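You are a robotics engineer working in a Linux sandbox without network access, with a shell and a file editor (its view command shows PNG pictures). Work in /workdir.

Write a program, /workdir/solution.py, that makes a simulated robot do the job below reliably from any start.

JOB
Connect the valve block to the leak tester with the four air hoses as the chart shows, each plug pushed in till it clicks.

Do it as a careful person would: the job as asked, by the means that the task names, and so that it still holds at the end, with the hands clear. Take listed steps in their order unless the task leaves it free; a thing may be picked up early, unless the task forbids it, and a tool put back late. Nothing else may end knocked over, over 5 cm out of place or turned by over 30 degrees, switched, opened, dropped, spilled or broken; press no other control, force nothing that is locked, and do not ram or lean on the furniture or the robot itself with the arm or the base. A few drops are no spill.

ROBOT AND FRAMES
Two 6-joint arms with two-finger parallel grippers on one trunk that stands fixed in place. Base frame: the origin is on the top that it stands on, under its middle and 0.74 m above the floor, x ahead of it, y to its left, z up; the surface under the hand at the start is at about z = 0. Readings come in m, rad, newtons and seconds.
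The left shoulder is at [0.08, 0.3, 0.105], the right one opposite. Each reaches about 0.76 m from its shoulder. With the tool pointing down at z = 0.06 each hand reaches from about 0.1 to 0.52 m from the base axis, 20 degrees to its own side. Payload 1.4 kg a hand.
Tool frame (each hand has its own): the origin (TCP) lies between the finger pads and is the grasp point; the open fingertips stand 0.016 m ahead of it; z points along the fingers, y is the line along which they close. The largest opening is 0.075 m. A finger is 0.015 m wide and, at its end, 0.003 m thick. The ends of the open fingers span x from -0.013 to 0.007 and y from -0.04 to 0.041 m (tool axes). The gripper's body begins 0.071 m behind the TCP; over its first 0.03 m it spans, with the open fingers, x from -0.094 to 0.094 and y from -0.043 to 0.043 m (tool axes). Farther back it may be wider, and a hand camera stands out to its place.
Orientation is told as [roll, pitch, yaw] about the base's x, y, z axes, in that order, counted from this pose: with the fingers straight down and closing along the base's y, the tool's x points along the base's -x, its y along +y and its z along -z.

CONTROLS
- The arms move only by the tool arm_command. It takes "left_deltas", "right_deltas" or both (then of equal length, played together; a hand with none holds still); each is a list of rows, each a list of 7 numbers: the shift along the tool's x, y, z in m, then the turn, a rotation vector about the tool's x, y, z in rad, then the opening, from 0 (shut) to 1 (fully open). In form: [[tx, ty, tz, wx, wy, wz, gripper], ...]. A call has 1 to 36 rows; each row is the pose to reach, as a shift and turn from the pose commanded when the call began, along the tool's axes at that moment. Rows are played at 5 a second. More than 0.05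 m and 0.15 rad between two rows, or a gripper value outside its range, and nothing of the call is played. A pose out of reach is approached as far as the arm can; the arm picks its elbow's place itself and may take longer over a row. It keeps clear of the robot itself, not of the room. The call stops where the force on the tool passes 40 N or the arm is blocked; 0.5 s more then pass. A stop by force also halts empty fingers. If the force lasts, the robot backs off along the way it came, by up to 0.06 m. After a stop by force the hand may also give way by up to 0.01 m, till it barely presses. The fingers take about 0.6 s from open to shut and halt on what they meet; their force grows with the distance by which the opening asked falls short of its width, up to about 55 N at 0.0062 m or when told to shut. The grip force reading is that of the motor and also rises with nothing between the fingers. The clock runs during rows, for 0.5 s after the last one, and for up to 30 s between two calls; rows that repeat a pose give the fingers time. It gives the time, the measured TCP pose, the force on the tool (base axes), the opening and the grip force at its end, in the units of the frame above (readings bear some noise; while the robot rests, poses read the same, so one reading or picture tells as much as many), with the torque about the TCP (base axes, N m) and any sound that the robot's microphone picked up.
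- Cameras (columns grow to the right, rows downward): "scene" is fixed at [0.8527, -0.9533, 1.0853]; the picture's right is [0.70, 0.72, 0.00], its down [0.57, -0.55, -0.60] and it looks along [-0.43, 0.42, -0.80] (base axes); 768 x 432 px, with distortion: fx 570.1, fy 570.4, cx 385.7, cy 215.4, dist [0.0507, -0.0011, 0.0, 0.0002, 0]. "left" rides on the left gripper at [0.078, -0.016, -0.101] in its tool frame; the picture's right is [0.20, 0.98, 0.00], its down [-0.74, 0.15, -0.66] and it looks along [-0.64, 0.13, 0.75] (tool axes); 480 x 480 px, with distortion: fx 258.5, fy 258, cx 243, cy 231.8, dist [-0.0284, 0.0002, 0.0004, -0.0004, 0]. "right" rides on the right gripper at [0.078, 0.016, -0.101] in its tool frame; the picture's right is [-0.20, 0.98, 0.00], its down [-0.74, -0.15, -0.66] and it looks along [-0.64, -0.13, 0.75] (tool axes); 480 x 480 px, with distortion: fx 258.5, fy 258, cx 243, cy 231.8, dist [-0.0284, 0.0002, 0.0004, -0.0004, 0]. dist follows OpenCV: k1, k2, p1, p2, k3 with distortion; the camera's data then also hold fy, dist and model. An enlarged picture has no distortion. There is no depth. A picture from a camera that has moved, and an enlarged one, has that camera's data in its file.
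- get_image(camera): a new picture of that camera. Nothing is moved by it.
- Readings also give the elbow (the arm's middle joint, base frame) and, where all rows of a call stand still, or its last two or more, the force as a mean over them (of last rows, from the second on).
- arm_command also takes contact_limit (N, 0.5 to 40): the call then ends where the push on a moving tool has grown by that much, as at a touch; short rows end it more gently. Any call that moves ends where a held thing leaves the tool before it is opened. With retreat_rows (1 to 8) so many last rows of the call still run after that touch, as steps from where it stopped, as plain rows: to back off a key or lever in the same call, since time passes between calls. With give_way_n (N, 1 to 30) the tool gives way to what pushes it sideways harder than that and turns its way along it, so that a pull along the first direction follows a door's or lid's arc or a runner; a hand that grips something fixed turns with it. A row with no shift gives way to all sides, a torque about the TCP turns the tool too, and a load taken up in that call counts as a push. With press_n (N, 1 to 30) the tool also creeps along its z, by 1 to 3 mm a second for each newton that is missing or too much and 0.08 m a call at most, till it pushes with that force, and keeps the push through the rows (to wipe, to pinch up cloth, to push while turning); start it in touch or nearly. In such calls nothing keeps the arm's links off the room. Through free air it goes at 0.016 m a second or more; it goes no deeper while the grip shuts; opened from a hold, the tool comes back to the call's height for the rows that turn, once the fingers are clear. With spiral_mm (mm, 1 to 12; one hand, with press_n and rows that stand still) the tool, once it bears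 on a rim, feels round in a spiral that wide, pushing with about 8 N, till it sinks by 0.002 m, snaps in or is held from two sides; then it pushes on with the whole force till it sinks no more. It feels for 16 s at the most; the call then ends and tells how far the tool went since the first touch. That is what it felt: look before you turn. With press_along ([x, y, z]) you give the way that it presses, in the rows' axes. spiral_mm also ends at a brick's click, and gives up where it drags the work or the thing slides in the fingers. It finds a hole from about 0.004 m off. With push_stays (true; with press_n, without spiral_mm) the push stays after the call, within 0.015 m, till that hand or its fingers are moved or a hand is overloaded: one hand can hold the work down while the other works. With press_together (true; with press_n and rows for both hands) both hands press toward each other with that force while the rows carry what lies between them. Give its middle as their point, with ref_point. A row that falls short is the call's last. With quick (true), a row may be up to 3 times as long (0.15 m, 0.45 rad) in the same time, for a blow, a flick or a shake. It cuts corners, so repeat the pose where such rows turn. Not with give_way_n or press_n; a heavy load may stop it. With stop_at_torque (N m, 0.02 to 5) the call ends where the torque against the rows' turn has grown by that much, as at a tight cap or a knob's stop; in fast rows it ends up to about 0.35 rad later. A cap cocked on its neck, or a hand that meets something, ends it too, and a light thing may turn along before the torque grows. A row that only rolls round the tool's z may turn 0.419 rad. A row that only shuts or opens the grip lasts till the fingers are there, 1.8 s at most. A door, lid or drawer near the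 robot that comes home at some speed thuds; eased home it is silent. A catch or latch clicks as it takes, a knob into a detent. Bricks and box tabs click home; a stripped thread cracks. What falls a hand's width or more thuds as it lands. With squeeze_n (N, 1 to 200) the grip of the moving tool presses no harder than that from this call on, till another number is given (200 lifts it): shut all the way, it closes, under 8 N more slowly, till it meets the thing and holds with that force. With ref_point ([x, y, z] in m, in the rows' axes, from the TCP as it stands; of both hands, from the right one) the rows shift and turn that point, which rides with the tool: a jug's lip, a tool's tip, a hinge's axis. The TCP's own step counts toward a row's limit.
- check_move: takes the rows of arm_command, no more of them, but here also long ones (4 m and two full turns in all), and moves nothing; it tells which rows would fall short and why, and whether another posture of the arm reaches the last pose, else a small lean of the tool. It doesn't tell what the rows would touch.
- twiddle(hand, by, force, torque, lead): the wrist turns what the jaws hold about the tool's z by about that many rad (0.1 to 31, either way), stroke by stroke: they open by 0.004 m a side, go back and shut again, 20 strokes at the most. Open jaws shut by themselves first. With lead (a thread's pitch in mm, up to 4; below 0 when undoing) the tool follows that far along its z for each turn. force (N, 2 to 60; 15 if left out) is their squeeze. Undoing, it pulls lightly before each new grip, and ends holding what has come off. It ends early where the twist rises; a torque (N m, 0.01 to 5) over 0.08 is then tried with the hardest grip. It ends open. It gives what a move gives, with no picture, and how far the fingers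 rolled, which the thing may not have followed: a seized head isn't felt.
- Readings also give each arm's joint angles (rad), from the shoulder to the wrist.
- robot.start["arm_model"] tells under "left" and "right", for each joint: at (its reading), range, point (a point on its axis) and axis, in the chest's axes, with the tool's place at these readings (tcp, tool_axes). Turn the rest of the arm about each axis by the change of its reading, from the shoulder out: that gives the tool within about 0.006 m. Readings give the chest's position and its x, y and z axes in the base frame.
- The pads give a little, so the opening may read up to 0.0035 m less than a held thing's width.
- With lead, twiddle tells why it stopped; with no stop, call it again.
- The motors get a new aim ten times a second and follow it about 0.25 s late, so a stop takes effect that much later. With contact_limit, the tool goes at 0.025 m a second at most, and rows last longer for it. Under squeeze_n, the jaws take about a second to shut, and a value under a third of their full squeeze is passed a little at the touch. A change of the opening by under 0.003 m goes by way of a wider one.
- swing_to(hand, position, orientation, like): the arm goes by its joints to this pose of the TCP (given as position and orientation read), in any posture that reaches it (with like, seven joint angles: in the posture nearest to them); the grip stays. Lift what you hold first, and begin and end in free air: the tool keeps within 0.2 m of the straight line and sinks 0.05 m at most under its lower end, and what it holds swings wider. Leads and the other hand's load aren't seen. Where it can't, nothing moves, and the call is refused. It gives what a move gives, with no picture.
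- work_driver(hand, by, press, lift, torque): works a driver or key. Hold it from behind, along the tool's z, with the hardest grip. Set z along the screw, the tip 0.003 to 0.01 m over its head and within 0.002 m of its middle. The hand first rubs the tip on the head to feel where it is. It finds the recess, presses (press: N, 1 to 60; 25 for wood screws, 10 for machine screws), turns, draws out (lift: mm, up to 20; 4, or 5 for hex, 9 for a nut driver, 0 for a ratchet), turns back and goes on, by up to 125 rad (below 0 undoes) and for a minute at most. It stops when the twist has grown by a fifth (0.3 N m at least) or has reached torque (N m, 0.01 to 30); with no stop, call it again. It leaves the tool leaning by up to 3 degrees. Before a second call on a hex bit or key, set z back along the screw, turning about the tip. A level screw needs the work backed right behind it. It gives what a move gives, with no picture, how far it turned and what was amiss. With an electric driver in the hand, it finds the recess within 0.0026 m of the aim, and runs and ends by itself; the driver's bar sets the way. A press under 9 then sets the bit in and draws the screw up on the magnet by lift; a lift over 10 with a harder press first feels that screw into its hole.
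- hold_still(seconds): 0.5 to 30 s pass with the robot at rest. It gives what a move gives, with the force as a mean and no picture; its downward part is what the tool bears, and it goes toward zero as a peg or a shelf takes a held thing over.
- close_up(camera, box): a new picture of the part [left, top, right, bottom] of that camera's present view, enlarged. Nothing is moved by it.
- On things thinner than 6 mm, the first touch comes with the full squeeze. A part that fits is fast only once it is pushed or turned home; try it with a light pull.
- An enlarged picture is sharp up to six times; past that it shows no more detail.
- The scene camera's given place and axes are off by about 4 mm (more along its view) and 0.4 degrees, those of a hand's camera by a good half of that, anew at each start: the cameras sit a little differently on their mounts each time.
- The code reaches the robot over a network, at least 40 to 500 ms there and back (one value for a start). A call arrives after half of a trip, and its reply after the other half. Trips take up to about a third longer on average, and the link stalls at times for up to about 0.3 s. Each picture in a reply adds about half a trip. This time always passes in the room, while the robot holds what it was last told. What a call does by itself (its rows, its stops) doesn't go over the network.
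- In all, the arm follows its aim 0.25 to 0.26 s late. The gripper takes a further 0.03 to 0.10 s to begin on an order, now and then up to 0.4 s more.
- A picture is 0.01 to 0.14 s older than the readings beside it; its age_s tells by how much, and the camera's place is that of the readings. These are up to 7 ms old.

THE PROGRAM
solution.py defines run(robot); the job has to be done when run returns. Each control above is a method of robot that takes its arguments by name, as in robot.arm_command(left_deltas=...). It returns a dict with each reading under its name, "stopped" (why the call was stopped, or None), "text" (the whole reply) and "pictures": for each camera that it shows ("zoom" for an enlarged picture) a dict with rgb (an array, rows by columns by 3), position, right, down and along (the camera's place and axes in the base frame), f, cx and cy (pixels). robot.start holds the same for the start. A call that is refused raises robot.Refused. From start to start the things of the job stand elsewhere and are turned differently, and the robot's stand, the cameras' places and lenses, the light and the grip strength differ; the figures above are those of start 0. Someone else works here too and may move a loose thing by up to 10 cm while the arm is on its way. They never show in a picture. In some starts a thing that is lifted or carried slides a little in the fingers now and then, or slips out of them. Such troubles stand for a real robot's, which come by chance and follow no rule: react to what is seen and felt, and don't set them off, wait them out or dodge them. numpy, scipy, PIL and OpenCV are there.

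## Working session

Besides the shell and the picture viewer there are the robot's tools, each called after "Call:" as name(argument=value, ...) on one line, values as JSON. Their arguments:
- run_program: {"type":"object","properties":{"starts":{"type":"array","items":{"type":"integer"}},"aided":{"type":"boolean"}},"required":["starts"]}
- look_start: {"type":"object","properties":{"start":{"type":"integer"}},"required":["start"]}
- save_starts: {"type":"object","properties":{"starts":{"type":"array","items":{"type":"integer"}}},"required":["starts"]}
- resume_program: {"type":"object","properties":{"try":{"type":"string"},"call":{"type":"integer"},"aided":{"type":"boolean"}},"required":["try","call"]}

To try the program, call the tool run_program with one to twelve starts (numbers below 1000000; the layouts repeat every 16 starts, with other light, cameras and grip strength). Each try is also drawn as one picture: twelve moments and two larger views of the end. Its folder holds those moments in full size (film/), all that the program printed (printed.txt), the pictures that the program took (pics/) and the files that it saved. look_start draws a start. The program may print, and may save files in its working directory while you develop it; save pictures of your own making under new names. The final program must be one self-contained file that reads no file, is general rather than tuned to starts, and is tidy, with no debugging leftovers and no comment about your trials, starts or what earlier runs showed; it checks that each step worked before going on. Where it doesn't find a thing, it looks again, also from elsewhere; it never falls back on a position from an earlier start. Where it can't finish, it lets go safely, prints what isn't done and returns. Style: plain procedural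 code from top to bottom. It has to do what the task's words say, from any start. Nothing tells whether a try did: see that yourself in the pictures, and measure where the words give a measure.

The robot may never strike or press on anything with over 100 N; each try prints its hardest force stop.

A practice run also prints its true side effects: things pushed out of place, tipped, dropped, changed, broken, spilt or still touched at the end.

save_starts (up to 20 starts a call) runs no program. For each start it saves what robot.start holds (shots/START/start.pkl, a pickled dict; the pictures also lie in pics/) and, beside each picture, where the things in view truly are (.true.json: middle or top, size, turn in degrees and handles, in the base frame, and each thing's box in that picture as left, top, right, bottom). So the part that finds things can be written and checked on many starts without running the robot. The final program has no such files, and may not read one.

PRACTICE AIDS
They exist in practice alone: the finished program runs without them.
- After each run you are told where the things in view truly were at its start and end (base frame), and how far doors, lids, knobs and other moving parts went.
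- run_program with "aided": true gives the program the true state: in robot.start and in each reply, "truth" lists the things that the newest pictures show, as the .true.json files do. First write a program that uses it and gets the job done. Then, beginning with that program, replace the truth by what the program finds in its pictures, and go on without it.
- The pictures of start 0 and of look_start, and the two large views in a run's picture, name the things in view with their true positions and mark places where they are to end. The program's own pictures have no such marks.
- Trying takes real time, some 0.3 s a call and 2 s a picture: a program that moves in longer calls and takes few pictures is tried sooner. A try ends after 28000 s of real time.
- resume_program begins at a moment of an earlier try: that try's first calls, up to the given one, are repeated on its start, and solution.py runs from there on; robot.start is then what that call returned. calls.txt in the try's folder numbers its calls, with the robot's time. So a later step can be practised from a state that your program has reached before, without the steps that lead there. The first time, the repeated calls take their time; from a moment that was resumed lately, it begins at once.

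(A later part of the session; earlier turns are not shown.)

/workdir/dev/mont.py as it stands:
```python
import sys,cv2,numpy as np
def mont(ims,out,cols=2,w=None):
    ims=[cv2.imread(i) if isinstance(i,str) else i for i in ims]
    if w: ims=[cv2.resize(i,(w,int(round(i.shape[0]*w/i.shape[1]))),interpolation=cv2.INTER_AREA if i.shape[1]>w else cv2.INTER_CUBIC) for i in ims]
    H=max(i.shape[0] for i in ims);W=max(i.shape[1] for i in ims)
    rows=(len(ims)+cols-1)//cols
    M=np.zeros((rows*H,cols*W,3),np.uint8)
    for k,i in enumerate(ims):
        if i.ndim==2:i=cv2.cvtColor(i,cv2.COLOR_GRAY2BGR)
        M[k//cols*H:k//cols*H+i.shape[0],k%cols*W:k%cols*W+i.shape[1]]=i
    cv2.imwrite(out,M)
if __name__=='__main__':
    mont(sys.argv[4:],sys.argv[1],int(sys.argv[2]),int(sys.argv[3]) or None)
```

```bash
cd /workdir/dev; cat p6_job.py; cat dbg.py x.py build.sh sl.sh lib.py t26.py
```

```text
# ---------------------------------------------------------------- looking round

LOOKOUT = np.array([0, -0.1, 1.3, 1.4, np.pi / 2, 0])      # a posture high over everything on the bench


def viewpoints(bot):
    """The scene camera, then each hand's camera at one place after another."""
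    yield "scene"
    yield "scene"
    for hand in HANDS[::-1]:
        for swing, twist in ((0, 2), (-0.6, 2), (-1.2, 2), (-1.2, -2), (-0.6, -2), (0, -2), (0.6, -2), (0, 0)):
            if travel(bot, hand, LOOKOUT + [swing, 0, 0, 0, 0, twist]):
                yield hand
        park(bot, hand)


def locate_units(bot):
    for camera in viewpoints(bot):
        row = find_row(bot, camera)
        if row:
            shift, bot["row"] = levelled(bot["picture"], row)
            bot["scene shift"] = bot["scene shift"] + shift * (camera == "scene")
            return True
    return False


def learn_wiring(bot):
    """The jobs (unit, port, colour) that the chart gives, or None."""
    for camera in viewpoints(bot):
        chart, wiring = read_chart(bot, camera)
        bot["chart"] = chart if wiring else bot["chart"] or chart
        if wiring:
            return sorted((name, ports[name], colour) for colour, ports in wiring.items() for name in PORTS)
    return None


def hidden(bot, pic, points):
    """Which of the points lie behind a known thing, as the picture sees them."""
    behind = np.zeros(points.shape[:-1], bool)
    for frame, low, high in obstacles(bot):
        eye = (pic["position"] - frame[0]) @ frame[1]
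        rays = (points - pic["position"]) @ frame[1] + 1e-9
        bounds = (low - 0.005 - eye) / rays, (high + 0.005 - eye) / rays
        enters, leaves = np.minimum(*bounds).max(-1), np.maximum(*bounds).min(-1)
        behind |= (enters < leaves) & (leaves > 0) & (enters < 1)
    return behind


def plugs_among(bot, pic, image, places, colour):
    """The loose plugs at any of the places, best first; image tells where the picture shows their colour."""
    pixels = project(pic, places)
    places = places[in_view(pic, pixels) & (sample(image, pixels) > 0.4)]
    return [{"score": score, "centre": centre, "heading": heading, "colour": colour, "width": PLUG_WIDTH, "behind": 0}
            for score, centre, heading in find_plugs(pic, image, places[~hidden(bot, pic, places)])]


def survey(bot, camera):
    """Find the loose plugs, and map where the hoses lie."""
    pic = look(bot, camera)
    if camera == "scene":
        bot["chart"] = search_chart(pic) or bot["chart"]
    cells = placed(bot["row"], bench_grid(*MAP_AREA, 0.004 - PORT_HEIGHT, MAP_CELL))
    bot["map"] = {colour: np.zeros(cells.shape[:2], np.float32) for colour in COLOURS}
    found = []
    for half in (cells[:len(cells) // 2 + 20], cells[len(cells) // 2 - 20:]):
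        zoom = zoom_on(bot, camera, pic, half[::20, ::20].reshape(-1, 3))
        pixels = project(zoom, cells)
        seen = in_view(zoom, pixels) & ~hidden(bot, zoom, cells)
        for colour, image in colour_maps(zoom).items():
            bot["map"][colour] = np.maximum(bot["map"][colour], sample(image, pixels) * seen)
            found += plugs_among(bot, zoom, image, half + UP * (PLUG_HEIGHT - 0.004), colour)
    bot["plugs"] = {colour: [] for colour in COLOURS}
    for plug in sorted(found, key=lambda plug: -plug["score"]):
        known = bot["plugs"][plug["colour"]]
        if all(np.linalg.norm(plug["centre"] - other["centre"]) > 0.02 for other in known):
            known.append(plug)


def sight(bot, hand, thing, radius):
    """The thing as the hand's camera sees it within radius of where it is expected, or None."""
    pic, centre = look(bot, hand), thing["centre"]
    image = colour_maps(pic)[thing["colour"]]
    if thing["width"] == PLUG_WIDTH:
        places = bench_grid(centre - radius, centre + radius, PLUG_HEIGHT, 0.002)
        plugs = [plug for plug in plugs_among(bot, pic, image, places, thing["colour"]) if plug["score"] > 0.62]
        return max(plugs, key=lambda plug: plug["score"] - 2 * np.linalg.norm(plug["centre"] - centre), default=None)
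    bend, aside = combinations(np.radians(np.arange(-24, 25, 4)), np.arange(-radius, radius, 0.001))
    along, across = combinations(np.linspace(-0.012, 0.012, 9), np.linspace(-0.004, 0.004, 5))
    headings = thing["heading"] + bend
    centres = centre + level(thing["heading"] + np.pi / 2) * aside[:, None]
    strips = centres[:, None] + level(headings)[:, None] * along[:, None] \
        + level(headings + np.pi / 2)[:, None] * across[:, None]
    shown = sample(image, project(pic, strips)).mean(1) - 2 * np.abs(aside)
    return dict(thing, centre=centres[shown.argmax()], heading=headings[shown.argmax()]) if shown.max() > 0.3 else None


def gripped_plug(bot, hand, colour):
    """The gripped plug's tip in the tool's frame, its pitch and how far its face stands ahead of the TCP, or None."""
    pic = zoom_on(bot, hand, bot["robot"].start["pictures"][hand], placed(
        read_pose(bot["robot"].start, hand), box_corners((-0.015, -0.022, 0.006), (0.038, 0.022, 0.012))))
    tool = bot["pose"][hand]
    plug, share = find_held_plug(pic, tool, -GRIP_PITCH)
    body, tip = sample(colour_maps(pic)[colour], project(pic, placed(chained(tool, plug), [
        [[-0.003, side, -0.007] for side in (-0.002, 0, 0.002)], [[ahead, 0, 0] for ahead in (0.009, 0.012, 0.014)]])))
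    if share < 0.4 or body.mean() < 0.25 or tip.min() > 0.4:
        return None
    ray = plug[0] - bot["arm"][hand]["camera"]
    ahead = plug[0][0] + ray[0] / ray[2] * (0.0095 - plug[0][2])
    return placed(plug, AHEAD * PLUG_TIP), np.arcsin(plug[1][2, 0]), ahead


# ---------------------------------------------------------------- handling

AIM_OFFSETS = 0.001 * np.array([[0, 0, 0], [0, 0, 0], [0, 0, -1.5], [0, 0, 1.5], [0, 1.5, 0], [0, -1.5, 0]])


def holds(bot, hand, width):
    return width - 0.003 < bot["reading"][hand + "_opening"] < width + 0.0025


def rise(bot, hand):
    position, R = bot["pose"][hand]
    return nudge(bot, hand, position + UP * HOVER, R, 0.02, learn=False)


def grip_on_bench(bot, hand, position, R, width):
    """Lower the hand till its fingers touch the bench, and shut them. Returns whether they hold that width."""
    for depth in (0.006, 0.012, 0.018):
        if not nudge(bot, hand, position - UP * depth, R, 0.005, learn=False):
            return False
        if bot["pose"][hand][0][2] > position[2] - depth + 0.002:
            break
    set_opening(bot, hand, 0.0 if width == PLUG_WIDTH else width - 0.004)
    return holds(bot, hand, width)


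def take(bot, grip):
    """Go to the thing, centre the hand over it by its camera, and grip it."""
    hand, thing, (position, R) = grip["hand"], grip["thing"], grip["pose"]
    arm = bot["arm"][hand]
    if not travel(bot, hand, inverse(arm, position + UP * HOVER, R), grip["opening"]):
        return False
    for radius in (0.05, 0.02, 0.015):
        seen = sight(bot, hand, thing, radius)
        if seen is None:
            return False
        twist = wrap(2 * (seen["heading"] - thing["heading"])) / 2
        options = turns(UP, twist * np.linspace(1, 0, 5)) @ R
        places = bench_pose(seen["centre"], options, grip["opening"])
        fits = slack(arm, inverse(arm, places, options) + ELBOW_RESERVE / 2) > 0.02
        if not fits.any():
            return False
        thing, position, R = seen, places[fits.argmax()], options[fits.argmax()]
        if clearance(arm, inverse(arm, position, R), grip["opening"], obstacles(bot)) < -0.015:
            return False
        if radius < 0.05 and np.linalg.norm((position - bot["pose"][hand][0])[:2]) < 0.003:
            break
        if not nudge(bot, hand, position + UP * 0.022, R, 0.015):
            return False
    return grip_on_bench(bot, hand, position, R, thing["width"])


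def settle_grip(bot, hand, job):
    """Check how the plug lies in the fingers, and grip it anew till that suits. Returns what gripped_plug does."""
    name, index, colour = job
    for again in (True, True, False):
        held = gripped_plug(bot, hand, colour)
        if held is None:
            return None
        _, pitch, ahead = held
        plugging = plan_plugging(bot, hand, name, index, pitch)
        if plugging and (plugging[0] < 0.8 or not again) and 0.011 < ahead < 0.021:
            return held
        centre = placed(bot["pose"][hand], [ahead - PLUG_BODY / 2, 0, 0.009]) * [1, 1, 0] + UP * PLUG_HEIGHT
        R = bot["pose"][hand][1] @ turns(SIDE, GRIP_PITCH - pitch)
        position = bench_pose(centre, R, RELEASE_OPENING)
        if not again:
            return None
        set_opening(bot, hand, RELEASE_OPENING)
        if not (nudge(bot, hand, position + UP * 0.008, R, 0.005) and grip_on_bench(bot, hand, position, R, PLUG_WIDTH)):
            return None


def lay_down(bot, hand, position, R, width):
    """Carry what the hand holds to that pose on the bench, and let go of it there."""
    carried = rise(bot, hand) and travel(bot, hand, inverse(bot["arm"][hand], position + UP * HOVER, R))
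    if carried and holds(bot, hand, width) and nudge(bot, hand, position + UP * 0.012, R, 0.015):
        nudge(bot, hand, position, R, 0.005, learn=False)
    set_opening(bot, hand, width + 0.012)


def sight_port(bot, task):
    """Look at the label. Updates the task's port, and returns where the plug's tip is in its frame, or None."""
    hand = task["hand"]
    pic = look(bot, hand)
    seen = find_label(pic, task["name"], task["unit"], bot["pose"][hand][0])
    if seen is None:
        return None
    task["unit"], task["port"] = seen, port_pose(seen, task["index"])
    return (placed(bot["pose"][hand], task["tip"]) - task["port"][0]) @ seen[1] - task["offset"]


def pose_at(task, gap):
    """Tool pose that puts the plug's tip that far in front of the port."""
    port = placed(task["port"], task["offset"]), task["port"][1]
    return plugging_pose(port, task["tip"], task["pitch"], task["roll"], gap)


def draw_near(bot, task):
    """Approach the unit till its label comes into view."""
    for gap in (0.022, 0.012, 0.004):
        if not nudge(bot, task["hand"], *pose_at(task, gap)):
            return False
        if sight_port(bot, task) is not None:
            return True
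    return False


def line_up(bot, task):
    """Bring the plug's tip just before the middle of the port."""
    for gap in (0.008, 0.004, 0.003, 0.003, 0.003, 0.003, 0.003):
        if not nudge(bot, task["hand"], *pose_at(task, gap)):
            return False
        miss = sight_port(bot, task)
        if miss is None:
            return False
        if miss[0] < 0.006 and np.linalg.norm(miss[1:]) < 0.0008:
            break
    return np.linalg.norm(miss[1:]) < 0.002


def bear(bot, task, pose, force):
    """Rest at the pose and push along the port's axis with that force; below zero it pulls."""
    arm, (point, axes) = bot["arm"][task["hand"]], task["port"]
    return play_joints(bot, task["hand"], [lean(arm, inverse(arm, *pose), point, axes @ AHEAD * -force)] * 2)


def push_home(bot, task):
    """Push the plug in till it clicks, and try it with a light pull. Returns whether it is fast."""
    hand, clicks = task["hand"], bot["clicks"]
    if not nudge(bot, hand, *pose_at(task, -0.003), 0.004, learn=False):
        return False
    for force in (4, 8, 12, 16, 20, 24, 28):
        if not bear(bot, task, pose_at(task, -PLUG_TIP), force):
            break
        miss = sight_port(bot, task)
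        if bot["clicks"] > clicks or miss is None or (force >= 16 and miss[0] > -0.005):
            break
    home = bot["pose"][hand]
    bear(bot, task, home, 0)
    miss = sight_port(bot, task)
    if bot["clicks"] == clicks and (miss is None or miss[0] > 0.003 - PLUG_TIP):
        return False
    home = bot["pose"][hand]
    bear(bot, task, home, -6 if bot["clicks"] > clicks else -12)
    pulled = sight_port(bot, task)
    bear(bot, task, home, 0)
    if miss is None or pulled is None:
        return bot["clicks"] > clicks
    return pulled[0] - miss[0] < 0.002


def plug_in(bot, hand, job, held):
    """Carry the gripped plug to its port and push it in. Returns whether it is fast there."""
    name, index, colour = job
    arm, expected = bot["arm"][hand], unit_pose(bot, name)
    task = {"hand": hand, "name": name, "index": index, "unit": expected, "port": port_pose(expected, index),
            "tip": held[0], "pitch": held[1], "offset": np.zeros(3),
            "roll": plan_plugging(bot, hand, name, index, held[1])[1]}
    position, R = pose_at(task, STAND_OFF)
    if not (rise(bot, hand) and travel(bot, hand, inverse(arm, position + UP * 0.015, R))):
        return False
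    for task["offset"] in AIM_OFFSETS:
        held = holds(bot, hand, PLUG_WIDTH) and gripped_plug(bot, hand, colour)
        plugging = held and 0.009 < held[2] < 0.025 and plan_plugging(bot, hand, name, index, held[1])
        if not plugging:
            return False
        task.update(tip=held[0], pitch=held[1], roll=plugging[1])
        found = draw_near(bot, task)
        if found and line_up(bot, task) and push_home(bot, task):
            return True
        nudge(bot, hand, *pose_at(task, 0.032), learn=False)
        if not found:
            break
    return False


def leave_plug(bot, hand):
    """Let go of a plug that is in, and draw the fingers off it."""
    set_opening(bot, hand, RELEASE_OPENING)
    position, R = bot["pose"][hand]
    nudge(bot, hand, position - R[:, 2] * 0.025 + UP * 0.015 + bot["row"][1] @ AHEAD * 0.015, R, learn=False)


def put_back(bot, grip, job):
    """After a step that failed, lay down what the hand still holds where it is handy."""
    hand, width = grip["hand"], grip["thing"]["width"]
    if bot["pose"][hand][0][2] > 0.035 and bot["opening"][hand] < width and holds(bot, hand, width):
        position, R = bot["pose"][hand]
        thing = dict(grip["thing"], centre=position * [1, 1, 0], heading=heading_of(R[:, 0]) - grip["flip"])
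        laying = plan_laying(bot, dict(grip, thing=thing), handy_places(bot, job))
        lay_down(bot, hand, *(laying[1] if laying else grip["pose"]), width)
    else:
        set_opening(bot, hand, max(bot["reading"][hand + "_opening"], width) + 0.009)


def do_step(bot, job, way, grip, laying):
    """Returns whether the step worked. It ends with the hand empty and parked."""
    hand = grip["hand"]
    worked = take(bot, grip)
    if worked and way == "plug in":
        held = settle_grip(bot, hand, job)
        worked = bool(held) and plug_in(bot, hand, job, held)
    if not worked:
        put_back(bot, grip, job)
        rise(bot, hand)
    elif way == "plug in":
        bot["done"][job[:2]] = job[2]
        leave_plug(bot, hand)
    else:
        lay_down(bot, hand, *laying, grip["thing"]["width"])
        rise(bot, hand)
    park(bot, hand)
    return worked


def next_step(bot, jobs, tries):
    for camera in viewpoints(bot):
        survey(bot, camera)
        step = plan_step(bot, jobs, tries)
        if step:
            return step
    return None


def run(robot):
    bot = make_bot(robot)
    for hand in HANDS:
        reset_aim(bot, hand)
        play_joints(bot, hand, [inverse(bot["arm"][hand], *bot["aim"][hand]) - [0, 0.4, 0, 0, 0, 0]])
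        park(bot, hand)
    jobs = locate_units(bot) and learn_wiring(bot)
    if not jobs:
        print("Not done: no hose is connected; the", "chart" if bot["row"] else "units", "could not be made out.")
        return
    tries = []
    while jobs and len(tries) < 40:
        step = next_step(bot, jobs, tries)
        if step is None:
            break
        for hand in HANDS:
            park(bot, hand)
        tries.append(step[:2])
        do_step(bot, *step)
        jobs = [job for job in jobs if job[:2] not in bot["done"]]
    for hand in HANDS:
        park(bot, hand)
    for name, index, colour in jobs:
        print(f"Not done: the {colour} hose is not in port {PORTS[name][index]} of the {name}.")
    if not jobs:
        print("All four hoses are connected.")


import builtins, pickle, time, traceback
LOG=open('log.txt','w'); T0=time.time()
def log(*a): builtins.print(*a,file=LOG,flush=True)
def mm(v): return (np.asarray(v)*1000).round(1).tolist()
def deg(R): return np.degrees(turn_of(R)).round(1).tolist()
NSNAP=[0]; TRUTH={}; NCALL=[0]; STEPS=[0]; MAXSTEPS=99
_call=call
def call(bot,control,**a):
    t=time.time(); r=_call(bot,control,**a); NCALL[0]+=1
    if r.get('truth'): TRUTH['now']=r['truth']
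    extra=[l[:230] for l in r['text'].split('\n') if not l.startswith(('left_','right_','chest','clock','right joints','left joints'))]
    if control in('get_image','close_up'):
        p=next(iter(r['pictures'].values())); NSNAP[0]+=1; name='%03d_%s%s'%(NSNAP[0],a['camera'][0],'z' if 'box' in a else '')
        q=dict(p); q.pop('rgb')
        pickle.dump(dict(pic=q,read={k:v for k,v in bot['reading'].items() if k not in('pictures','arm_model','truth')},truth=r.get('truth'),mount=bot['mount'],shift=bot['scene shift'],row=bot['row'],chart=bot['chart'],done=dict(bot['done'])),open(name+'.pkl','wb'))
        cv2.imwrite(name+'.png',p['rgb'][:,:,::-1]); log('    #%d pic'%NCALL[0],name,[e for e in extra if 'heard' in e] or '')
    else:
        h=a.get('hand') or ('left' if 'left_deltas' in a else 'right')
        log('    #%d t=%.1f (%.0fs) %s %s n=%d'%(NCALL[0],r['clock'],time.time()-t,control[:5],h[0],len(a.get(h+'_deltas',[]))),mm(r[h+'_position']),'F',r[h+'_force'],'op',r[h+'_opening'],extra or '')
        if extra and any('snap' not in e for e in extra): log('!! ',extra)
    return r
_nudge=nudge
def nudge(bot,hand,position,R,*a,**k):
    q0=inverse(bot['arm'][hand],*bot['pose'][hand]); ok=_nudge(bot,hand,position,R,*a,**k); p,A=bot['pose'][hand]; q=inverse(bot['arm'][hand],p,A)
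    log('      nudge miss',mm(p-position),deg(A@R.T),'dq',((q-q0)*1000).round().astype(int).tolist(),'trail',((inverse(bot['arm'][hand],*bot['aim'][hand])-q)*1000).round().astype(int).tolist(),'q',q.round(2).tolist())
    return ok
def true_near(p):
    T=[t for t in TRUTH.get('now',[]) if t['name'].endswith('hose plug')]
    t=min(T,key=lambda t:np.linalg.norm(np.array(t['centre'])-p),default=None)
    return ('true',t['name'][0],mm(t['centre']),t['tilt']) if t else ''
def watch(name,show,indent='  '):
    f=globals()[name]
    def g(*a,**k):
        r=f(*a,**k)
        try: log(indent+name,*show(r,*a))
        except Exception: log(indent+name,'?',traceback.format_exc()[-200:])
        return r
    globals()[name]=g
def thing_s(t): return t and '%s %s %d deg %.2f b%.2f'%(t['colour'],mm(t['centre'][:2]),np.degrees(t['heading']),t['score'],t['behind'])
def pose_s(R): return 'R(h,p,r)=%s'%np.degrees(Rotation.from_matrix(R@TOOL_DOWN).as_euler('ZXY'))[[0,2,1]].__add__([180,0,0]).round().tolist()
watch('locate_units',lambda r,bot:[r,bot['row'] and mm(bot['row'][0]),bot['row'] and deg(bot['row'][1]),mm(bot['scene shift'])],'')
watch('learn_wiring',lambda r,bot:[r,bot['chart'] and mm(bot['chart'][0])],'')
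watch('survey',lambda r,bot,c:[c]+['%s(%d,%d,%d,%.2f)'%(k[0],*(1000*p['centre'][:2]),np.degrees(p['heading']),p['score']) for k,v in bot['plugs'].items() for p in v],'')
watch('plan_step',lambda r,*a:[r and (r[:2],r[2]['hand'],'cost %.2f op %.3f'%(r[2]['cost'],r[2]['opening']),thing_s(r[2]['thing']),pose_s(r[2]['pose'][1]),'-> roll %d'%np.degrees(r[3]) if r[1]=='plug in' else '-> %s %s'%(mm(r[3][0]),pose_s(r[3][1])))],'')
watch('sight',lambda r,bot,h,t,rad:[thing_s(r),true_near(t['centre'])])
watch('grip_on_bench',lambda r,bot,h,p,*a:[r,bot['reading'][h+'_opening'],'dz',mm(bot['pose'][h][0]-p),'F',bot['reading'][h+'_force']])
watch('find_held_plug',lambda r,*a:[mm(r[0][0]),deg(r[0][1]),'share %.2f'%r[1]],'    ')
watch('gripped_plug',lambda r,*a:[r and 'tip %s pitch %.1f ahead %.1f'%(mm(r[0]),np.degrees(r[1]),r[2]*1000)])
watch('sight_port',lambda r,bot,t:[r if r is None else mm(r),'unit',mm(t['unit'][0]),deg(t['unit'][1]),'roll %d'%np.degrees(t['roll']),true_near(bot['pose'][t['hand']][0])])
watch('bear',lambda r,bot,t,p,f:[f,r,bot['reading'][t['hand']+'_force'],'clicks',bot['clicks']])
for n in('take','line_up','push_home','plug_in','put_back','lay_down'): watch(n,lambda r,*a:[r],' ')
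watch('travel',lambda r,*a:[r],'    ')
watch('do_step',lambda r,bot,*a:[r,'t=%.0f real=%.0f call=%d'%(bot['reading']['clock'],time.time()-T0,NCALL[0])],'')
_next=next_step
def next_step(*a):
    STEPS[0]+=1
    return _next(*a) if STEPS[0]<=MAXSTEPS else None
_run=run
def run(robot):
    try: _run(robot)
    except Exception: log(traceback.format_exc()); builtins.print('crashed')
MAXSTEPS=3
#!/bin/bash
# build.sh [extra files]: solution.py from the parts
cd /workdir/dev; cat p1_geom.py p2_motion.py p0_labels.py p3_vision.py p4_scene.py p5_plan.py p6_job.py "$@" > ../solution.py; python3 -m py_compile ../solution.py; python3 -m pyflakes ../solution.py 2>/dev/null
#!/bin/bash
# sl.sh run [level]: short log
f=/workdir/runs/$1/log.txt
case ${2:-1} in
0) grep -E '^[a-z!T]|^ [a-z]' $f | grep -v '^survey';;
1) grep -vE '^    ' $f;;
2) grep -v ' pic ' $f;;
esac | sed -e 's/, /,/g' -e "s/'//g" | cut -c1-${3:-200}
import os,pickle,glob,json,sys,time
D='/workdir/dev/'
for _f in ('p1_geom','p2_motion','p0_labels','p3_vision','p4_scene','p5_plan','p6_job'):
    if os.path.exists(D+_f+'.py'): exec(compile(open(D+_f+'.py').read(),_f,'exec'))
from mont import mont
def load(f):
    f=os.path.splitext(f)[0]; d=pickle.load(open(f+'.pkl','rb'))
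    if 'rgb' not in d['pic']: d['pic']['rgb']=cv2.imread(f+'.png')[:,:,::-1].copy()
    return d
def tool_of(d,h='right'): return read_pose(d['read'],h)
def dots(im,uv,c=(0,0,255),r=1):
    for u in np.reshape(uv,(-1,2)):
        if np.all(np.abs(u)<5000): cv2.circle(im,tuple(np.round(u*16).astype(int).tolist()),int(r*16),c,-1,cv2.LINE_AA,4)
def bgr(p): return p['rgb'][:,:,::-1].copy()
def fake_zoom(pic,box):
    w,h=pic['rgb'].shape[1::-1]; s=min(w/(box[2]-box[0]),h/(box[3]-box[1]),6); c=np.array([box[0]+box[2],box[1]+box[3]])/2
    z={k:pic[k] for k in('position','right','down','along')}; z['f']=pic['f']*s; z['cx']=w/2-(c[0]-pic['cx'])*s; z['cy']=h/2-(c[1]-pic['cy'])*s
    u,v=np.meshgrid(np.arange(w),np.arange(h)); rays=np.stack([(u-z['cx'])/z['f'],(v-z['cy'])/z['f'],0*u+1.],-1)@camera_axes(pic).T+pic['position']
    return z,rays
def replay(full0,zooms):
    def look(bot,camera,box=None):
        bot['picture']=full=dict(full0,position=full0['position']+bot['scene shift'])
        if box is None: return full
        z,rays=fake_zoom(full0,box); z['rgb']=sample(full0['rgb'],project(full0,rays))
        for p in sorted(zooms,key=lambda p:p['f']):
            uv=project(p,rays); m=in_view(p,uv); z['rgb'][m]=sample(p['rgb'],uv)[m]
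        return dict(z,position=full['position'])
    globals()['look']=look

def mm(v): return (np.asarray(v)*1000).round(1).tolist()
def deg(R): return np.degrees(turn_of(R)).round(1).tolist()
from lib import *
ims=[]
for f in sys.argv[1:]:
    d=load('../runs/'+f); pic=d['pic']; h='right' if f.endswith('rz') else 'left'
    tool=chained(camera_pose(pic),d['mount'][h]); plug,share=find_held_plug(pic,tool,-GRIP_PITCH)
    edges=plug_edges(tool[1].T @ (pic["position"] - tool[0]) - [0.015, 0, 0.008])
    im=(np.sqrt(bgr(pic)/255)*255).astype(np.uint8); dots(im,project(pic,placed(chained(tool,plug),edges[0])),(255,0,255),1.2); ims.append(im[60:440,100:400])
    print(f,mm(placed(plug,AHEAD*PLUG_TIP)),deg(plug[1]),round(share,2))
mont(ims,'../view/a.png',3,450)
```

View /workdir/start0/pics/000_scene.png

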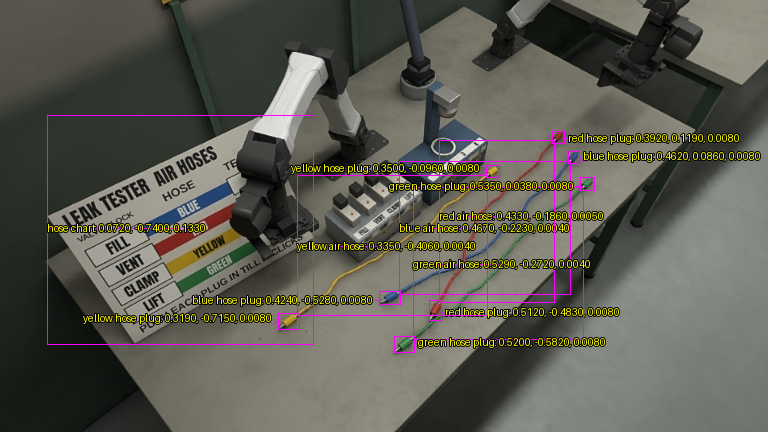

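```bash
cd /workdir/dev; ./sl.sh 013_start32 1 210; echo; ./sl.sh 013_start33 1 210
```

```text
locate_units True [315.5,-297.4,45.0] [0.0,0.0,0.2] [-0.9,-0.9,-2.5]
learn_wiring [(tester,0,red),(tester,1,green),(tester,2,blue),(tester,3,yellow),(valve,0,blue),(valve,1,red),(valve,2,yellow),(valve,3,green)] [102.0,-746.0,115.0]
survey scene r(391,117,96,0.94) r(513,-478,289,0.90) y(349,-97,88,0.87) y(320,-711,268,0.79) g(534,37,88,0.90) g(521,-577,264,0.81) b(461,85,96,0.94) b(425,-523,257,0.85)
plan_step (((tester,0,red),plug in),left,cost 0.01 op 0.031,red [391.1,117.9] 96 deg 0.94 b0.00,R(h,p,r)=[96.0,3.0,0.0],-> roll -55)
  sight red [389.9,103.4] 99 deg 0.93 b0.00 (true,r,[392.0,119.0,8.0],90)
  sight red [386.5,102.8] 99 deg 0.93 b0.00 (true,r,[392.0,119.0,8.0],90)
  sight red [386.8,101.9] 99 deg 0.92 b0.00 (true,r,[392.0,119.0,8.0],90)
  grip_on_bench True 0.0139 dz [5.3,1.6,2.3] F [1.7,-2.1,7.3]
 take True
  gripped_plug tip [31.1,-2.2,12.3] pitch 5.3 ahead 17.0
  gripped_plug tip [31.1,-2.1,12.9] pitch 6.4 ahead 17.1
  sight_port None unit [315.0,-182.4,45.0] [0.0,0.0,0.2] roll -59 (true,r,[371.0,-233.0,16.0],90)
  sight_port None unit [315.0,-182.4,45.0] [0.0,0.0,0.2] roll -59 (true,r,[365.0,-235.0,18.0],90)
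  sight_port None unit [315.0,-182.4,45.0] [0.0,0.0,0.2] roll -59 (true,r,[354.0,-237.0,18.0],90)
 plug_in False
 lay_down None
 put_back None
do_step False t=64 real=126 call=39
survey scene r(391,135,119,0.98) r(498,-449,264,0.83) y(349,-97,88,0.88) y(320,-711,268,0.79) g(534,36,88,0.90) g(522,-578,266,0.80) b(462,75,97,0.97) b(424,-526,251,0.86)
plan_step (((valve,0,blue),plug in),right,cost 0.01 op 0.031,blue [424.3,-526.1] 251 deg 0.86 b0.00,R(h,p,r)=[251.0,3.0,0.0],-> roll -10)
  sight blue [424.1,-528.5] 253 deg 0.95 b0.00 (true,b,[422.0,-531.0,8.0],90)
  sight blue [423.7,-528.5] 253 deg 0.94 b0.00 (true,b,[422.0,-531.0,8.0],90)
  grip_on_bench True 0.0139 dz [-5.7,2.0,-0.6] F [-0.7,0.9,8.1]
 take True
  gripped_plug tip [32.3,2.5,4.9] pitch 2.1 ahead 14.3
  gripped_plug tip [31.5,1.9,5.4] pitch 1.6 ahead 13.9
  sight_port [30.2,2.9,-8.1] unit [305.5,-416.6,51.4] [-0.8,2.8,3.9] roll -7 (true,b,[370.0,-483.0,37.0],88)
  sight_port [4.7,0.8,1.3] unit [305.1,-415.7,51.8] [-0.6,2.0,3.8] roll -7 (true,b,[345.0,-483.0,46.0],91)
  sight_port [4.1,-0.0,0.3] unit [305.8,-415.6,51.1] [-0.6,1.8,3.8] roll -7 (true,b,[344.0,-484.0,45.0],90)
 line_up True
  bear 4 True [6.7,-1.0,1.8] clicks 0
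  sight_port [-8.3,0.1,0.0] unit [303.3,-413.9,51.3] [-0.3,2.5,3.7] roll -7 (true,b,[332.0,-484.0,45.0],90)
  bear 8 True [10.9,0.5,1.3] clicks 0
  sight_port [-10.1,0.1,0.0] unit [302.3,-413.2,51.4] [-0.2,2.8,3.7] roll -7 (true,b,[330.0,-484.0,45.0],90)
  bear 12 True [14.3,-0.1,1.5] clicks 0
  sight_port [-10.9,0.1,0.0] unit [301.5,-413.0,51.5] [-0.1,3.0,3.6] roll -7 (true,b,[329.0,-484.0,45.0],90)
  bear 16 True [18.9,1.1,0.0] clicks 1
  sight_port [-15.0,0.1,0.1] unit [300.5,-412.2,51.8] [0.1,3.3,3.5] roll -7 (true,b,[325.0,-484.0,45.0],91)
  bear 0 True [0.1,-1.0,0.8] clicks 1
  sight_port [-15.0,0.1,0.1] unit [305.5,-412.8,50.7] [-0.4,2.4,3.9] roll -7 (true,b,[325.0,-484.0,45.0],91)
  bear -6 True [-4.6,0.3,-0.1] clicks 1
  sight_port [-15.0,0.1,0.1] unit [307.7,-412.7,50.2] [-0.4,1.8,4.2] roll -7 (true,b,[325.0,-484.0,45.0],91)
  bear 0 True [-2.7,-0.7,-1.4] clicks 1
 push_home True
 plug_in True
do_step True t=112 real=222 call=75
survey scene r(390,136,117,0.98) r(498,-453,261,0.83) y(349,-97,88,0.88) y(320,-711,268,0.79) g(534,36,88,0.90) g(522,-578,266,0.80) b(468,47,96,0.93)
plan_step (((valve,1,red),plug in),right,cost 0.01 op 0.031,red [498.6,-453.4] 261 deg 0.83 b0.00,R(h,p,r)=[261.0,3.0,0.0],-> roll -10)
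  sight red [500.0,-456.0] 266 deg 0.94 b0.00 (true,r,[497.0,-458.0,8.0],90)
  sight red [499.6,-456.1] 266 deg 0.93 b0.00 (true,r,[497.0,-458.0,8.0],90)
  grip_on_bench True 0.0138 dz [-4.9,-0.6,-0.7] F [1.1,0.5,8.5]
 take True
  gripped_plug tip [30.8,1.7,5.1] pitch 2.6 ahead 12.8
  gripped_plug tip [30.0,1.7,5.6] pitch 1.7 ahead 12.4
  sight_port [29.6,-0.5,-4.1] unit [308.3,-416.8,51.4] [-0.6,2.8,3.9] roll -7 (true,r,[369.0,-440.0,41.0],88)
  sight_port [6.1,-0.2,0.1] unit [307.9,-415.5,52.0] [-0.5,2.2,3.9] roll -7 (true,r,[346.0,-438.0,45.0],91)
  sight_port [3.5,0.2,1.3] unit [308.8,-415.5,51.1] [-0.5,2.0,3.9] roll -7 (true,r,[344.0,-437.0,46.0],90)
  sight_port [2.4,0.5,-1.5] unit [309.0,-415.4,51.1] [-0.6,1.9,3.7] roll -7 (true,r,[343.0,-437.0,44.0],90)
  sight_port [1.9,-0.1,-2.1] unit [308.7,-415.2,50.9] [-0.4,2.1,3.7] roll -7 (true,r,[342.0,-438.0,43.0],90)
  sight_port [4.3,-0.3,-0.9] unit [309.0,-414.2,50.9] [-0.4,2.2,4.0] roll -7 (true,r,[344.0,-438.0,44.0],90)
  sight_port [3.7,-0.2,-0.6] unit [308.9,-414.1,51.7] [-0.6,2.2,4.1] roll -7 (true,r,[344.0,-438.0,44.0],90)
 line_up True
  bear 4 True [8.3,-0.2,1.3] clicks 1
  sight_port [-8.7,-0.2,0.1] unit [306.5,-414.2,51.1] [-0.4,2.6,3.8] roll -7 (true,r,[331.0,-438.0,45.0],90)
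  bear 8 True [10.7,1.6,2.1] clicks 1
  sight_port [-10.0,-0.2,0.1] unit [305.4,-413.8,51.2] [-0.3,2.9,3.7] roll -7 (true,r,[330.0,-438.0,45.0],90)
  bear 12 True [14.4,0.4,1.8] clicks 2
  sight_port [-15.0,-0.2,0.1] unit [304.2,-413.4,51.3] [-0.2,3.1,3.7] roll -7 (true,r,[325.0,-438.0,45.0],90)
  bear 0 True [-2.6,-0.1,-1.0] clicks 2
  sight_port [-15.0,-0.2,0.1] unit [308.2,-413.1,50.4] [-0.4,2.4,4.0] roll -7 (true,r,[325.0,-438.0,45.0],90)
  bear -6 True [-6.1,-1.4,-0.7] clicks 2
  sight_port [-15.0,-0.2,0.1] unit [310.9,-412.7,49.7] [-0.5,1.8,4.2] roll -7 (true,r,[325.0,-438.0,45.0],90)
  bear 0 True [-0.9,0.4,-0.7] clicks 2
 push_home True
 plug_in True
do_step True t=169 real=352 call=117

locate_units True [316.9,-297.0,45.0] [0.0,0.0,-0.0] [-1.2,3.4,-7.2]
learn_wiring [(tester,0,red),(tester,1,green),(tester,2,blue),(tester,3,yellow),(valve,0,blue),(valve,1,red),(valve,2,yellow),(valve,3,green)] [22.0,-666.0,115.0]
survey scene r(471,-694,276,0.91) r(538,-91,81,0.82) r(495,-321,73,0.56) y(413,-619,274,0.89) y(468,-13,67,0.73) y(411,-550,88,0.61) g(534,-577,274,0.89) g(446,25,96,0.82) b(371,-504,268,0.90) b(392,108,86,0.83
plan_step (((valve,0,blue),plug in),right,cost 0.32 op 0.034,blue [371.0,-504.9] 268 deg 0.90 b0.00,R(h,p,r)=[258.0,3.0,5.0],-> roll -10)
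  sight blue [371.5,-512.3] 270 deg 0.94 b0.00 (true,b,[369.0,-513.0,8.0],90)
  sight blue [371.7,-509.8] 270 deg 0.94 b0.00 (true,b,[369.0,-513.0,8.0],90)
  sight blue [372.9,-506.7] 270 deg 0.94 b0.00 (true,b,[369.0,-513.0,8.0],90)
  grip_on_bench True 0.0138 dz [9.5,-2.5,4.9] F [1.1,0.5,10.1]
 take True
  gripped_plug tip [33.2,-1.8,13.7] pitch 0.5 ahead 20.3
  gripped_plug tip [33.6,-2.0,12.9] pitch 0.1 ahead 20.4
  sight_port [25.8,8.7,-4.2] unit [312.9,-422.9,45.9] [-3.3,1.9,2.1] roll -5 (true,b,[366.0,-476.0,41.0],87)
  sight_port [9.4,1.9,-1.1] unit [313.2,-422.6,46.4] [-3.3,1.4,2.2] roll -5 (true,b,[350.0,-483.0,43.0],88)
  sight_port [4.9,-0.5,0.2] unit [313.4,-422.2,46.1] [-3.2,1.4,2.1] roll -5 (true,b,[345.0,-485.0,45.0],88)
 line_up True
  bear 4 True [7.3,0.4,2.3] clicks 0
  sight_port [-8.7,0.3,1.3] unit [310.4,-421.5,46.3] [-3.0,2.3,1.9] roll -5 (true,b,[332.0,-484.0,46.0],87)
  bear 8 True [10.3,-2.2,2.5] clicks 0
  sight_port [-10.0,0.3,1.2] unit [309.7,-420.8,46.4] [-2.9,2.5,1.8] roll -5 (true,b,[330.0,-484.0,46.0],88)
  bear 12 True [12.7,-0.2,2.1] clicks 0
  sight_port [-10.9,0.3,1.2] unit [308.7,-420.5,46.5] [-2.8,2.8,1.7] roll -5 (true,b,[329.0,-484.0,46.0],88)
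  bear 16 True [17.8,0.4,0.7] clicks 1
  sight_port [-15.0,0.3,1.2] unit [307.5,-420.4,46.4] [-2.7,3.2,1.7] roll -5 (true,b,[325.0,-484.0,45.0],89)
  bear 0 True [0.3,-0.1,-2.2] clicks 1
  sight_port [-15.0,0.3,1.1] unit [311.7,-421.0,45.7] [-3.0,2.3,2.0] roll -5 (true,b,[325.0,-484.0,45.0],89)
  bear -6 True [-5.1,-0.3,-0.5] clicks 1
  sight_port [-15.0,0.3,1.1] unit [315.1,-419.9,45.3] [-3.0,1.6,2.5] roll -5 (true,b,[325.0,-484.0,45.0],89)
  bear 0 True [-1.2,0.9,0.1] clicks 1
 push_home True
 plug_in True
do_step True t=82 real=144 call=49
survey scene r(470,-695,276,0.91) r(538,-91,81,0.82) r(494,-320,75,0.56) y(413,-620,274,0.89) y(465,-12,73,0.76) y(410,-550,90,0.61) y(420,-288,79,0.60) g(534,-577,276,0.90) g(447,26,94,0.83) b(385,53,99,0.87)
plan_step (((valve,2,yellow),plug in),right,cost 0.99 op 0.041,yellow [413.2,-620.3] 274 deg 0.89 b0.00,R(h,p,r)=[249.0,3.0,0.0],-> roll -40)
  sight yellow [413.7,-625.4] 276 deg 0.93 b0.00 (true,y,[412.0,-628.0,8.0],90)
  sight yellow [413.0,-624.3] 276 deg 0.95 b0.00 (true,y,[412.0,-628.0,8.0],90)
  grip_on_bench True 0.0141 dz [-3.2,3.9,3.4] F [1.7,-1.1,3.4]
 take True
  gripped_plug tip [34.4,-0.8,4.7] pitch -2.9 ahead 17.2
  gripped_plug tip [33.6,-1.6,7.0] pitch -0.4 ahead 17.3
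  sight_port [19.3,5.7,-7.7] unit [321.9,-415.7,56.1] [-3.0,0.7,2.1] roll -45 (true,y,[360.0,-388.0,38.0],88)
  sight_port [7.5,0.1,0.6] unit [322.3,-415.4,56.6] [-3.1,0.9,2.1] roll -45 (true,y,[348.0,-393.0,46.0],89)
  sight_port None unit [322.3,-415.4,56.6] [-3.1,0.9,2.1] roll -45 (true,y,[344.0,-393.0,44.0],90)
 line_up False
  gripped_plug tip [33.7,-1.5,6.2] pitch -1.8 ahead 17.1
  sight_port [24.0,2.4,1.2] unit [322.0,-415.3,56.8] [-3.0,0.7,2.1] roll -45 (true,y,[365.0,-391.0,47.0],89)
  sight_port None unit [322.0,-415.3,56.8] [-3.0,0.7,2.1] roll -45 (true,y,[350.0,-392.0,46.0],88)
 line_up False
  gripped_plug tip [33.6,-1.7,7.2] pitch -0.4 ahead 17.3
  sight_port [24.2,3.3,0.3] unit [320.4,-416.8,57.1] [-2.9,1.0,1.7] roll -45 (true,y,[365.0,-390.0,45.0],89)
  sight_port [6.8,1.1,0.1] unit [321.2,-417.0,56.2] [-2.9,0.9,1.8] roll -45 (true,y,[347.0,-392.0,44.0],90)
  sight_port None unit [321.2,-417.0,56.2] [-2.9,0.9,1.8] roll -45 (true,y,[344.0,-394.0,46.0],90)
 line_up False
  gripped_plug tip [33.7,-1.6,6.1] pitch -1.8 ahead 17.1
  sight_port [21.7,-0.4,-1.4] unit [322.1,-415.5,56.5] [-3.0,0.8,2.1] roll -45 (true,y,[362.0,-394.0,45.0],89)
  sight_port None unit [322.1,-415.5,56.5] [-3.0,0.8,2.1] roll -45 (true,y,[347.0,-394.0,47.0],89)
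 line_up False
  gripped_plug tip [33.6,-1.7,7.1] pitch -0.4 ahead 17.3
  sight_port [23.2,-0.3,-0.1] unit [321.2,-415.5,57.1] [-2.9,1.0,2.1] roll -45 (true,y,[364.0,-391.0,45.0],90)
  sight_port [7.3,-0.3,0.2] unit [322.1,-415.1,56.2] [-2.9,0.8,2.1] roll -45 (true,y,[348.0,-392.0,46.0],89)
  sight_port None unit [322.1,-415.1,56.2] [-2.9,0.8,2.1] roll -45 (true,y,[346.0,-391.0,45.0],90)
 line_up False
  gripped_plug tip [33.6,-1.8,7.1] pitch -0.4 ahead 17.3
  sight_port [20.8,0.9,-0.2] unit [321.1,-417.2,56.9] [-3.0,0.9,1.8] roll -45 (true,y,[361.0,-393.0,45.0],90)
  sight_port [9.5,0.5,1.4] unit [321.3,-416.9,56.1] [-3.0,0.8,1.8] roll -45 (true,y,[350.0,-394.0,47.0],89)
  sight_port None unit [321.3,-416.9,56.1] [-3.0,0.8,1.8] roll -45 (true,y,[345.0,-393.0,44.0],90)
 line_up False
 plug_in False
 lay_down None
 put_back None
do_step False t=201 real=386 call=112
survey scene r(470,-694,276,0.91) r(540,-89,84,0.83) r(505,-316,77,0.56) y(465,134,99,0.85) y(376,-434,229,0.78) y(491,-251,52,0.59) g(534,-576,276,0.90) g(443,31,103,0.82) b(385,43,101,0.87)
plan_step (((valve,3,green),plug in),right,cost 0.92 op 0.036,green [534.8,-576.7] 276 deg 0.90 b0.00,R(h,p,r)=[261.0,3.0,-15.0],-> roll -20)
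  sight green [536.8,-581.1] 279 deg 0.97 b0.00 (true,g,[534.0,-585.0,8.0],90)
  sight green [536.5,-580.0] 276 deg 0.94 b0.00 (true,g,[534.0,-585.0,8.0],90)
  grip_on_bench True 0.0148 dz [0.3,-1.2,0.3] F [-1.3,0.3,3.2]
 take True
  gripped_plug tip [26.6,-1.9,11.4] pitch -0.7 ahead 12.9
  gripped_plug tip [27.6,-1.9,10.2] pitch -0.6 ahead 13.1
  sight_port [20.2,3.5,-2.2] unit [322.1,-419.1,53.2] [-2.9,0.3,2.4] roll -17 (true,g,[362.0,-344.0,42.0],88)
  sight_port [9.2,0.4,0.5] unit [323.0,-418.8,53.9] [-3.1,0.4,2.4] roll -17 (true,g,[351.0,-346.0,44.0],88)
  sight_port [5.5,0.6,-1.1] unit [321.2,-420.1,53.8] [-3.0,0.5,2.0] roll -17 (true,g,[347.0,-346.0,42.0],88)
  sight_port [5.0,0.5,0.4] unit [321.1,-420.6,53.8] [-3.0,0.6,2.1] roll -17 (true,g,[346.0,-347.0,44.0],88)
 line_up True
  bear 4 True [7.9,3.1,5.1] clicks 1
  sight_port [-3.2,0.3,0.7] unit [319.1,-419.9,53.3] [-3.0,1.3,2.0] roll -17 (true,g,[338.0,-347.0,45.0],86)
  bear 8 True [10.7,3.4,5.4] clicks 1
  sight_port [-3.5,0.5,0.7] unit [318.2,-419.7,53.2] [-2.9,1.5,2.0] roll -17 (true,g,[338.0,-347.0,45.0],86)
  bear 12 True [12.1,2.8,3.3] clicks 1
  sight_port None unit [318.2,-419.7,53.2] [-2.9,1.5,2.0] roll -17 (true,g,[329.0,-346.0,46.0],89)
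  bear 0 True [-0.9,-1.1,-0.4] clicks 1
  sight_port None unit [318.2,-419.7,53.2] [-2.9,1.5,2.0] roll -17 (true,g,[329.0,-346.0,46.0],89)
 push_home False
  gripped_plug tip [17.3,2.5,7.5] pitch 24.3 ahead -2.3
 plug_in False
 lay_down None
 put_back None
do_step False t=275 real=504 call=151
```

```bash
cd /workdir/dev; grep -nE ' pic |sight_port|gripped' ../runs/013_start32/log.txt | cut -c1-100 | sed -n 8,30p; echo; grep -nE ' pic |sight_port None' ../runs/013_start33/log.txt | cut -c1-60 | grep -B1 None | head -40
```

```text
22:    #15 pic 008_l 
26:    #17 pic 009_l 
30:    #19 pic 010_l 
37:    #22 pic 011_lz 
39:  gripped_plug tip [31.1, -2.2, 12.3] pitch 5.3 ahead 17.0
44:    #25 pic 012_lz 
46:  gripped_plug tip [31.1, -2.1, 12.9] pitch 6.4 ahead 17.1
49:    #27 pic 013_l 
50:  sight_port None unit [315.0, -182.4, 45.0] [0.0, 0.0, 0.2] roll -59 ('true', 'r', [371.0, -233.
53:    #29 pic 014_l 
54:  sight_port None unit [315.0, -182.4, 45.0] [0.0, 0.0, 0.2] roll -59 ('true', 'r', [365.0, -235.
57:    #31 pic 015_l 
58:  sight_port None unit [315.0, -182.4, 45.0] [0.0, 0.0, 0.2] roll -59 ('true', 'r', [354.0, -237.
78:    #40 pic 016_s 
79:    #41 pic 017_sz 
80:    #42 pic 018_sz 
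85:    #44 pic 019_r 
89:    #46 pic 020_r 
96:    #49 pic 021_rz 
98:  gripped_plug tip [32.3, 2.5, 4.9] pitch 2.1 ahead 14.3
103:    #52 pic 022_rz 
105:  gripped_plug tip [31.5, 1.9, 5.4] pitch 1.6 ahead 13.9
108:    #54 pic 023_r 

136:    #68 pic 031_r 
137:  sight_port None unit [322.3, -415.4, 56.6] [-3.1, 0.9,
--
150:    #74 pic 034_r 
151:  sight_port None unit [322.0, -415.3, 56.8] [-3.0, 0.7,
--
168:    #82 pic 038_r 
169:  sight_port None unit [321.2, -417.0, 56.2] [-2.9, 0.9,
--
182:    #88 pic 041_r 
183:  sight_port None unit [322.1, -415.5, 56.5] [-3.0, 0.8,
--
200:    #96 pic 045_r 
201:  sight_port None unit [322.1, -415.1, 56.2] [-2.9, 0.8,
--
218:    #104 pic 049_r 
219:  sight_port None unit [321.3, -416.9, 56.1] [-3.0, 0.8,
--
297:    #140 pic 063_r 
298:  sight_port None unit [318.2, -419.7, 53.2] [-2.9, 1.5,
301:    #142 pic 064_r 
302:  sight_port None unit [318.2, -419.7, 53.2] [-2.9, 1.5,
```

```bash
cd /workdir; R=runs/013_start32; S=runs/013_start33; python3 dev/mont.py view/a.png 3 440 $R/013_l.png $R/015_l.png $R/012_lz.png $S/030_r.png $S/031_r.png $S/063_r.png
```

```text
(no output)
```

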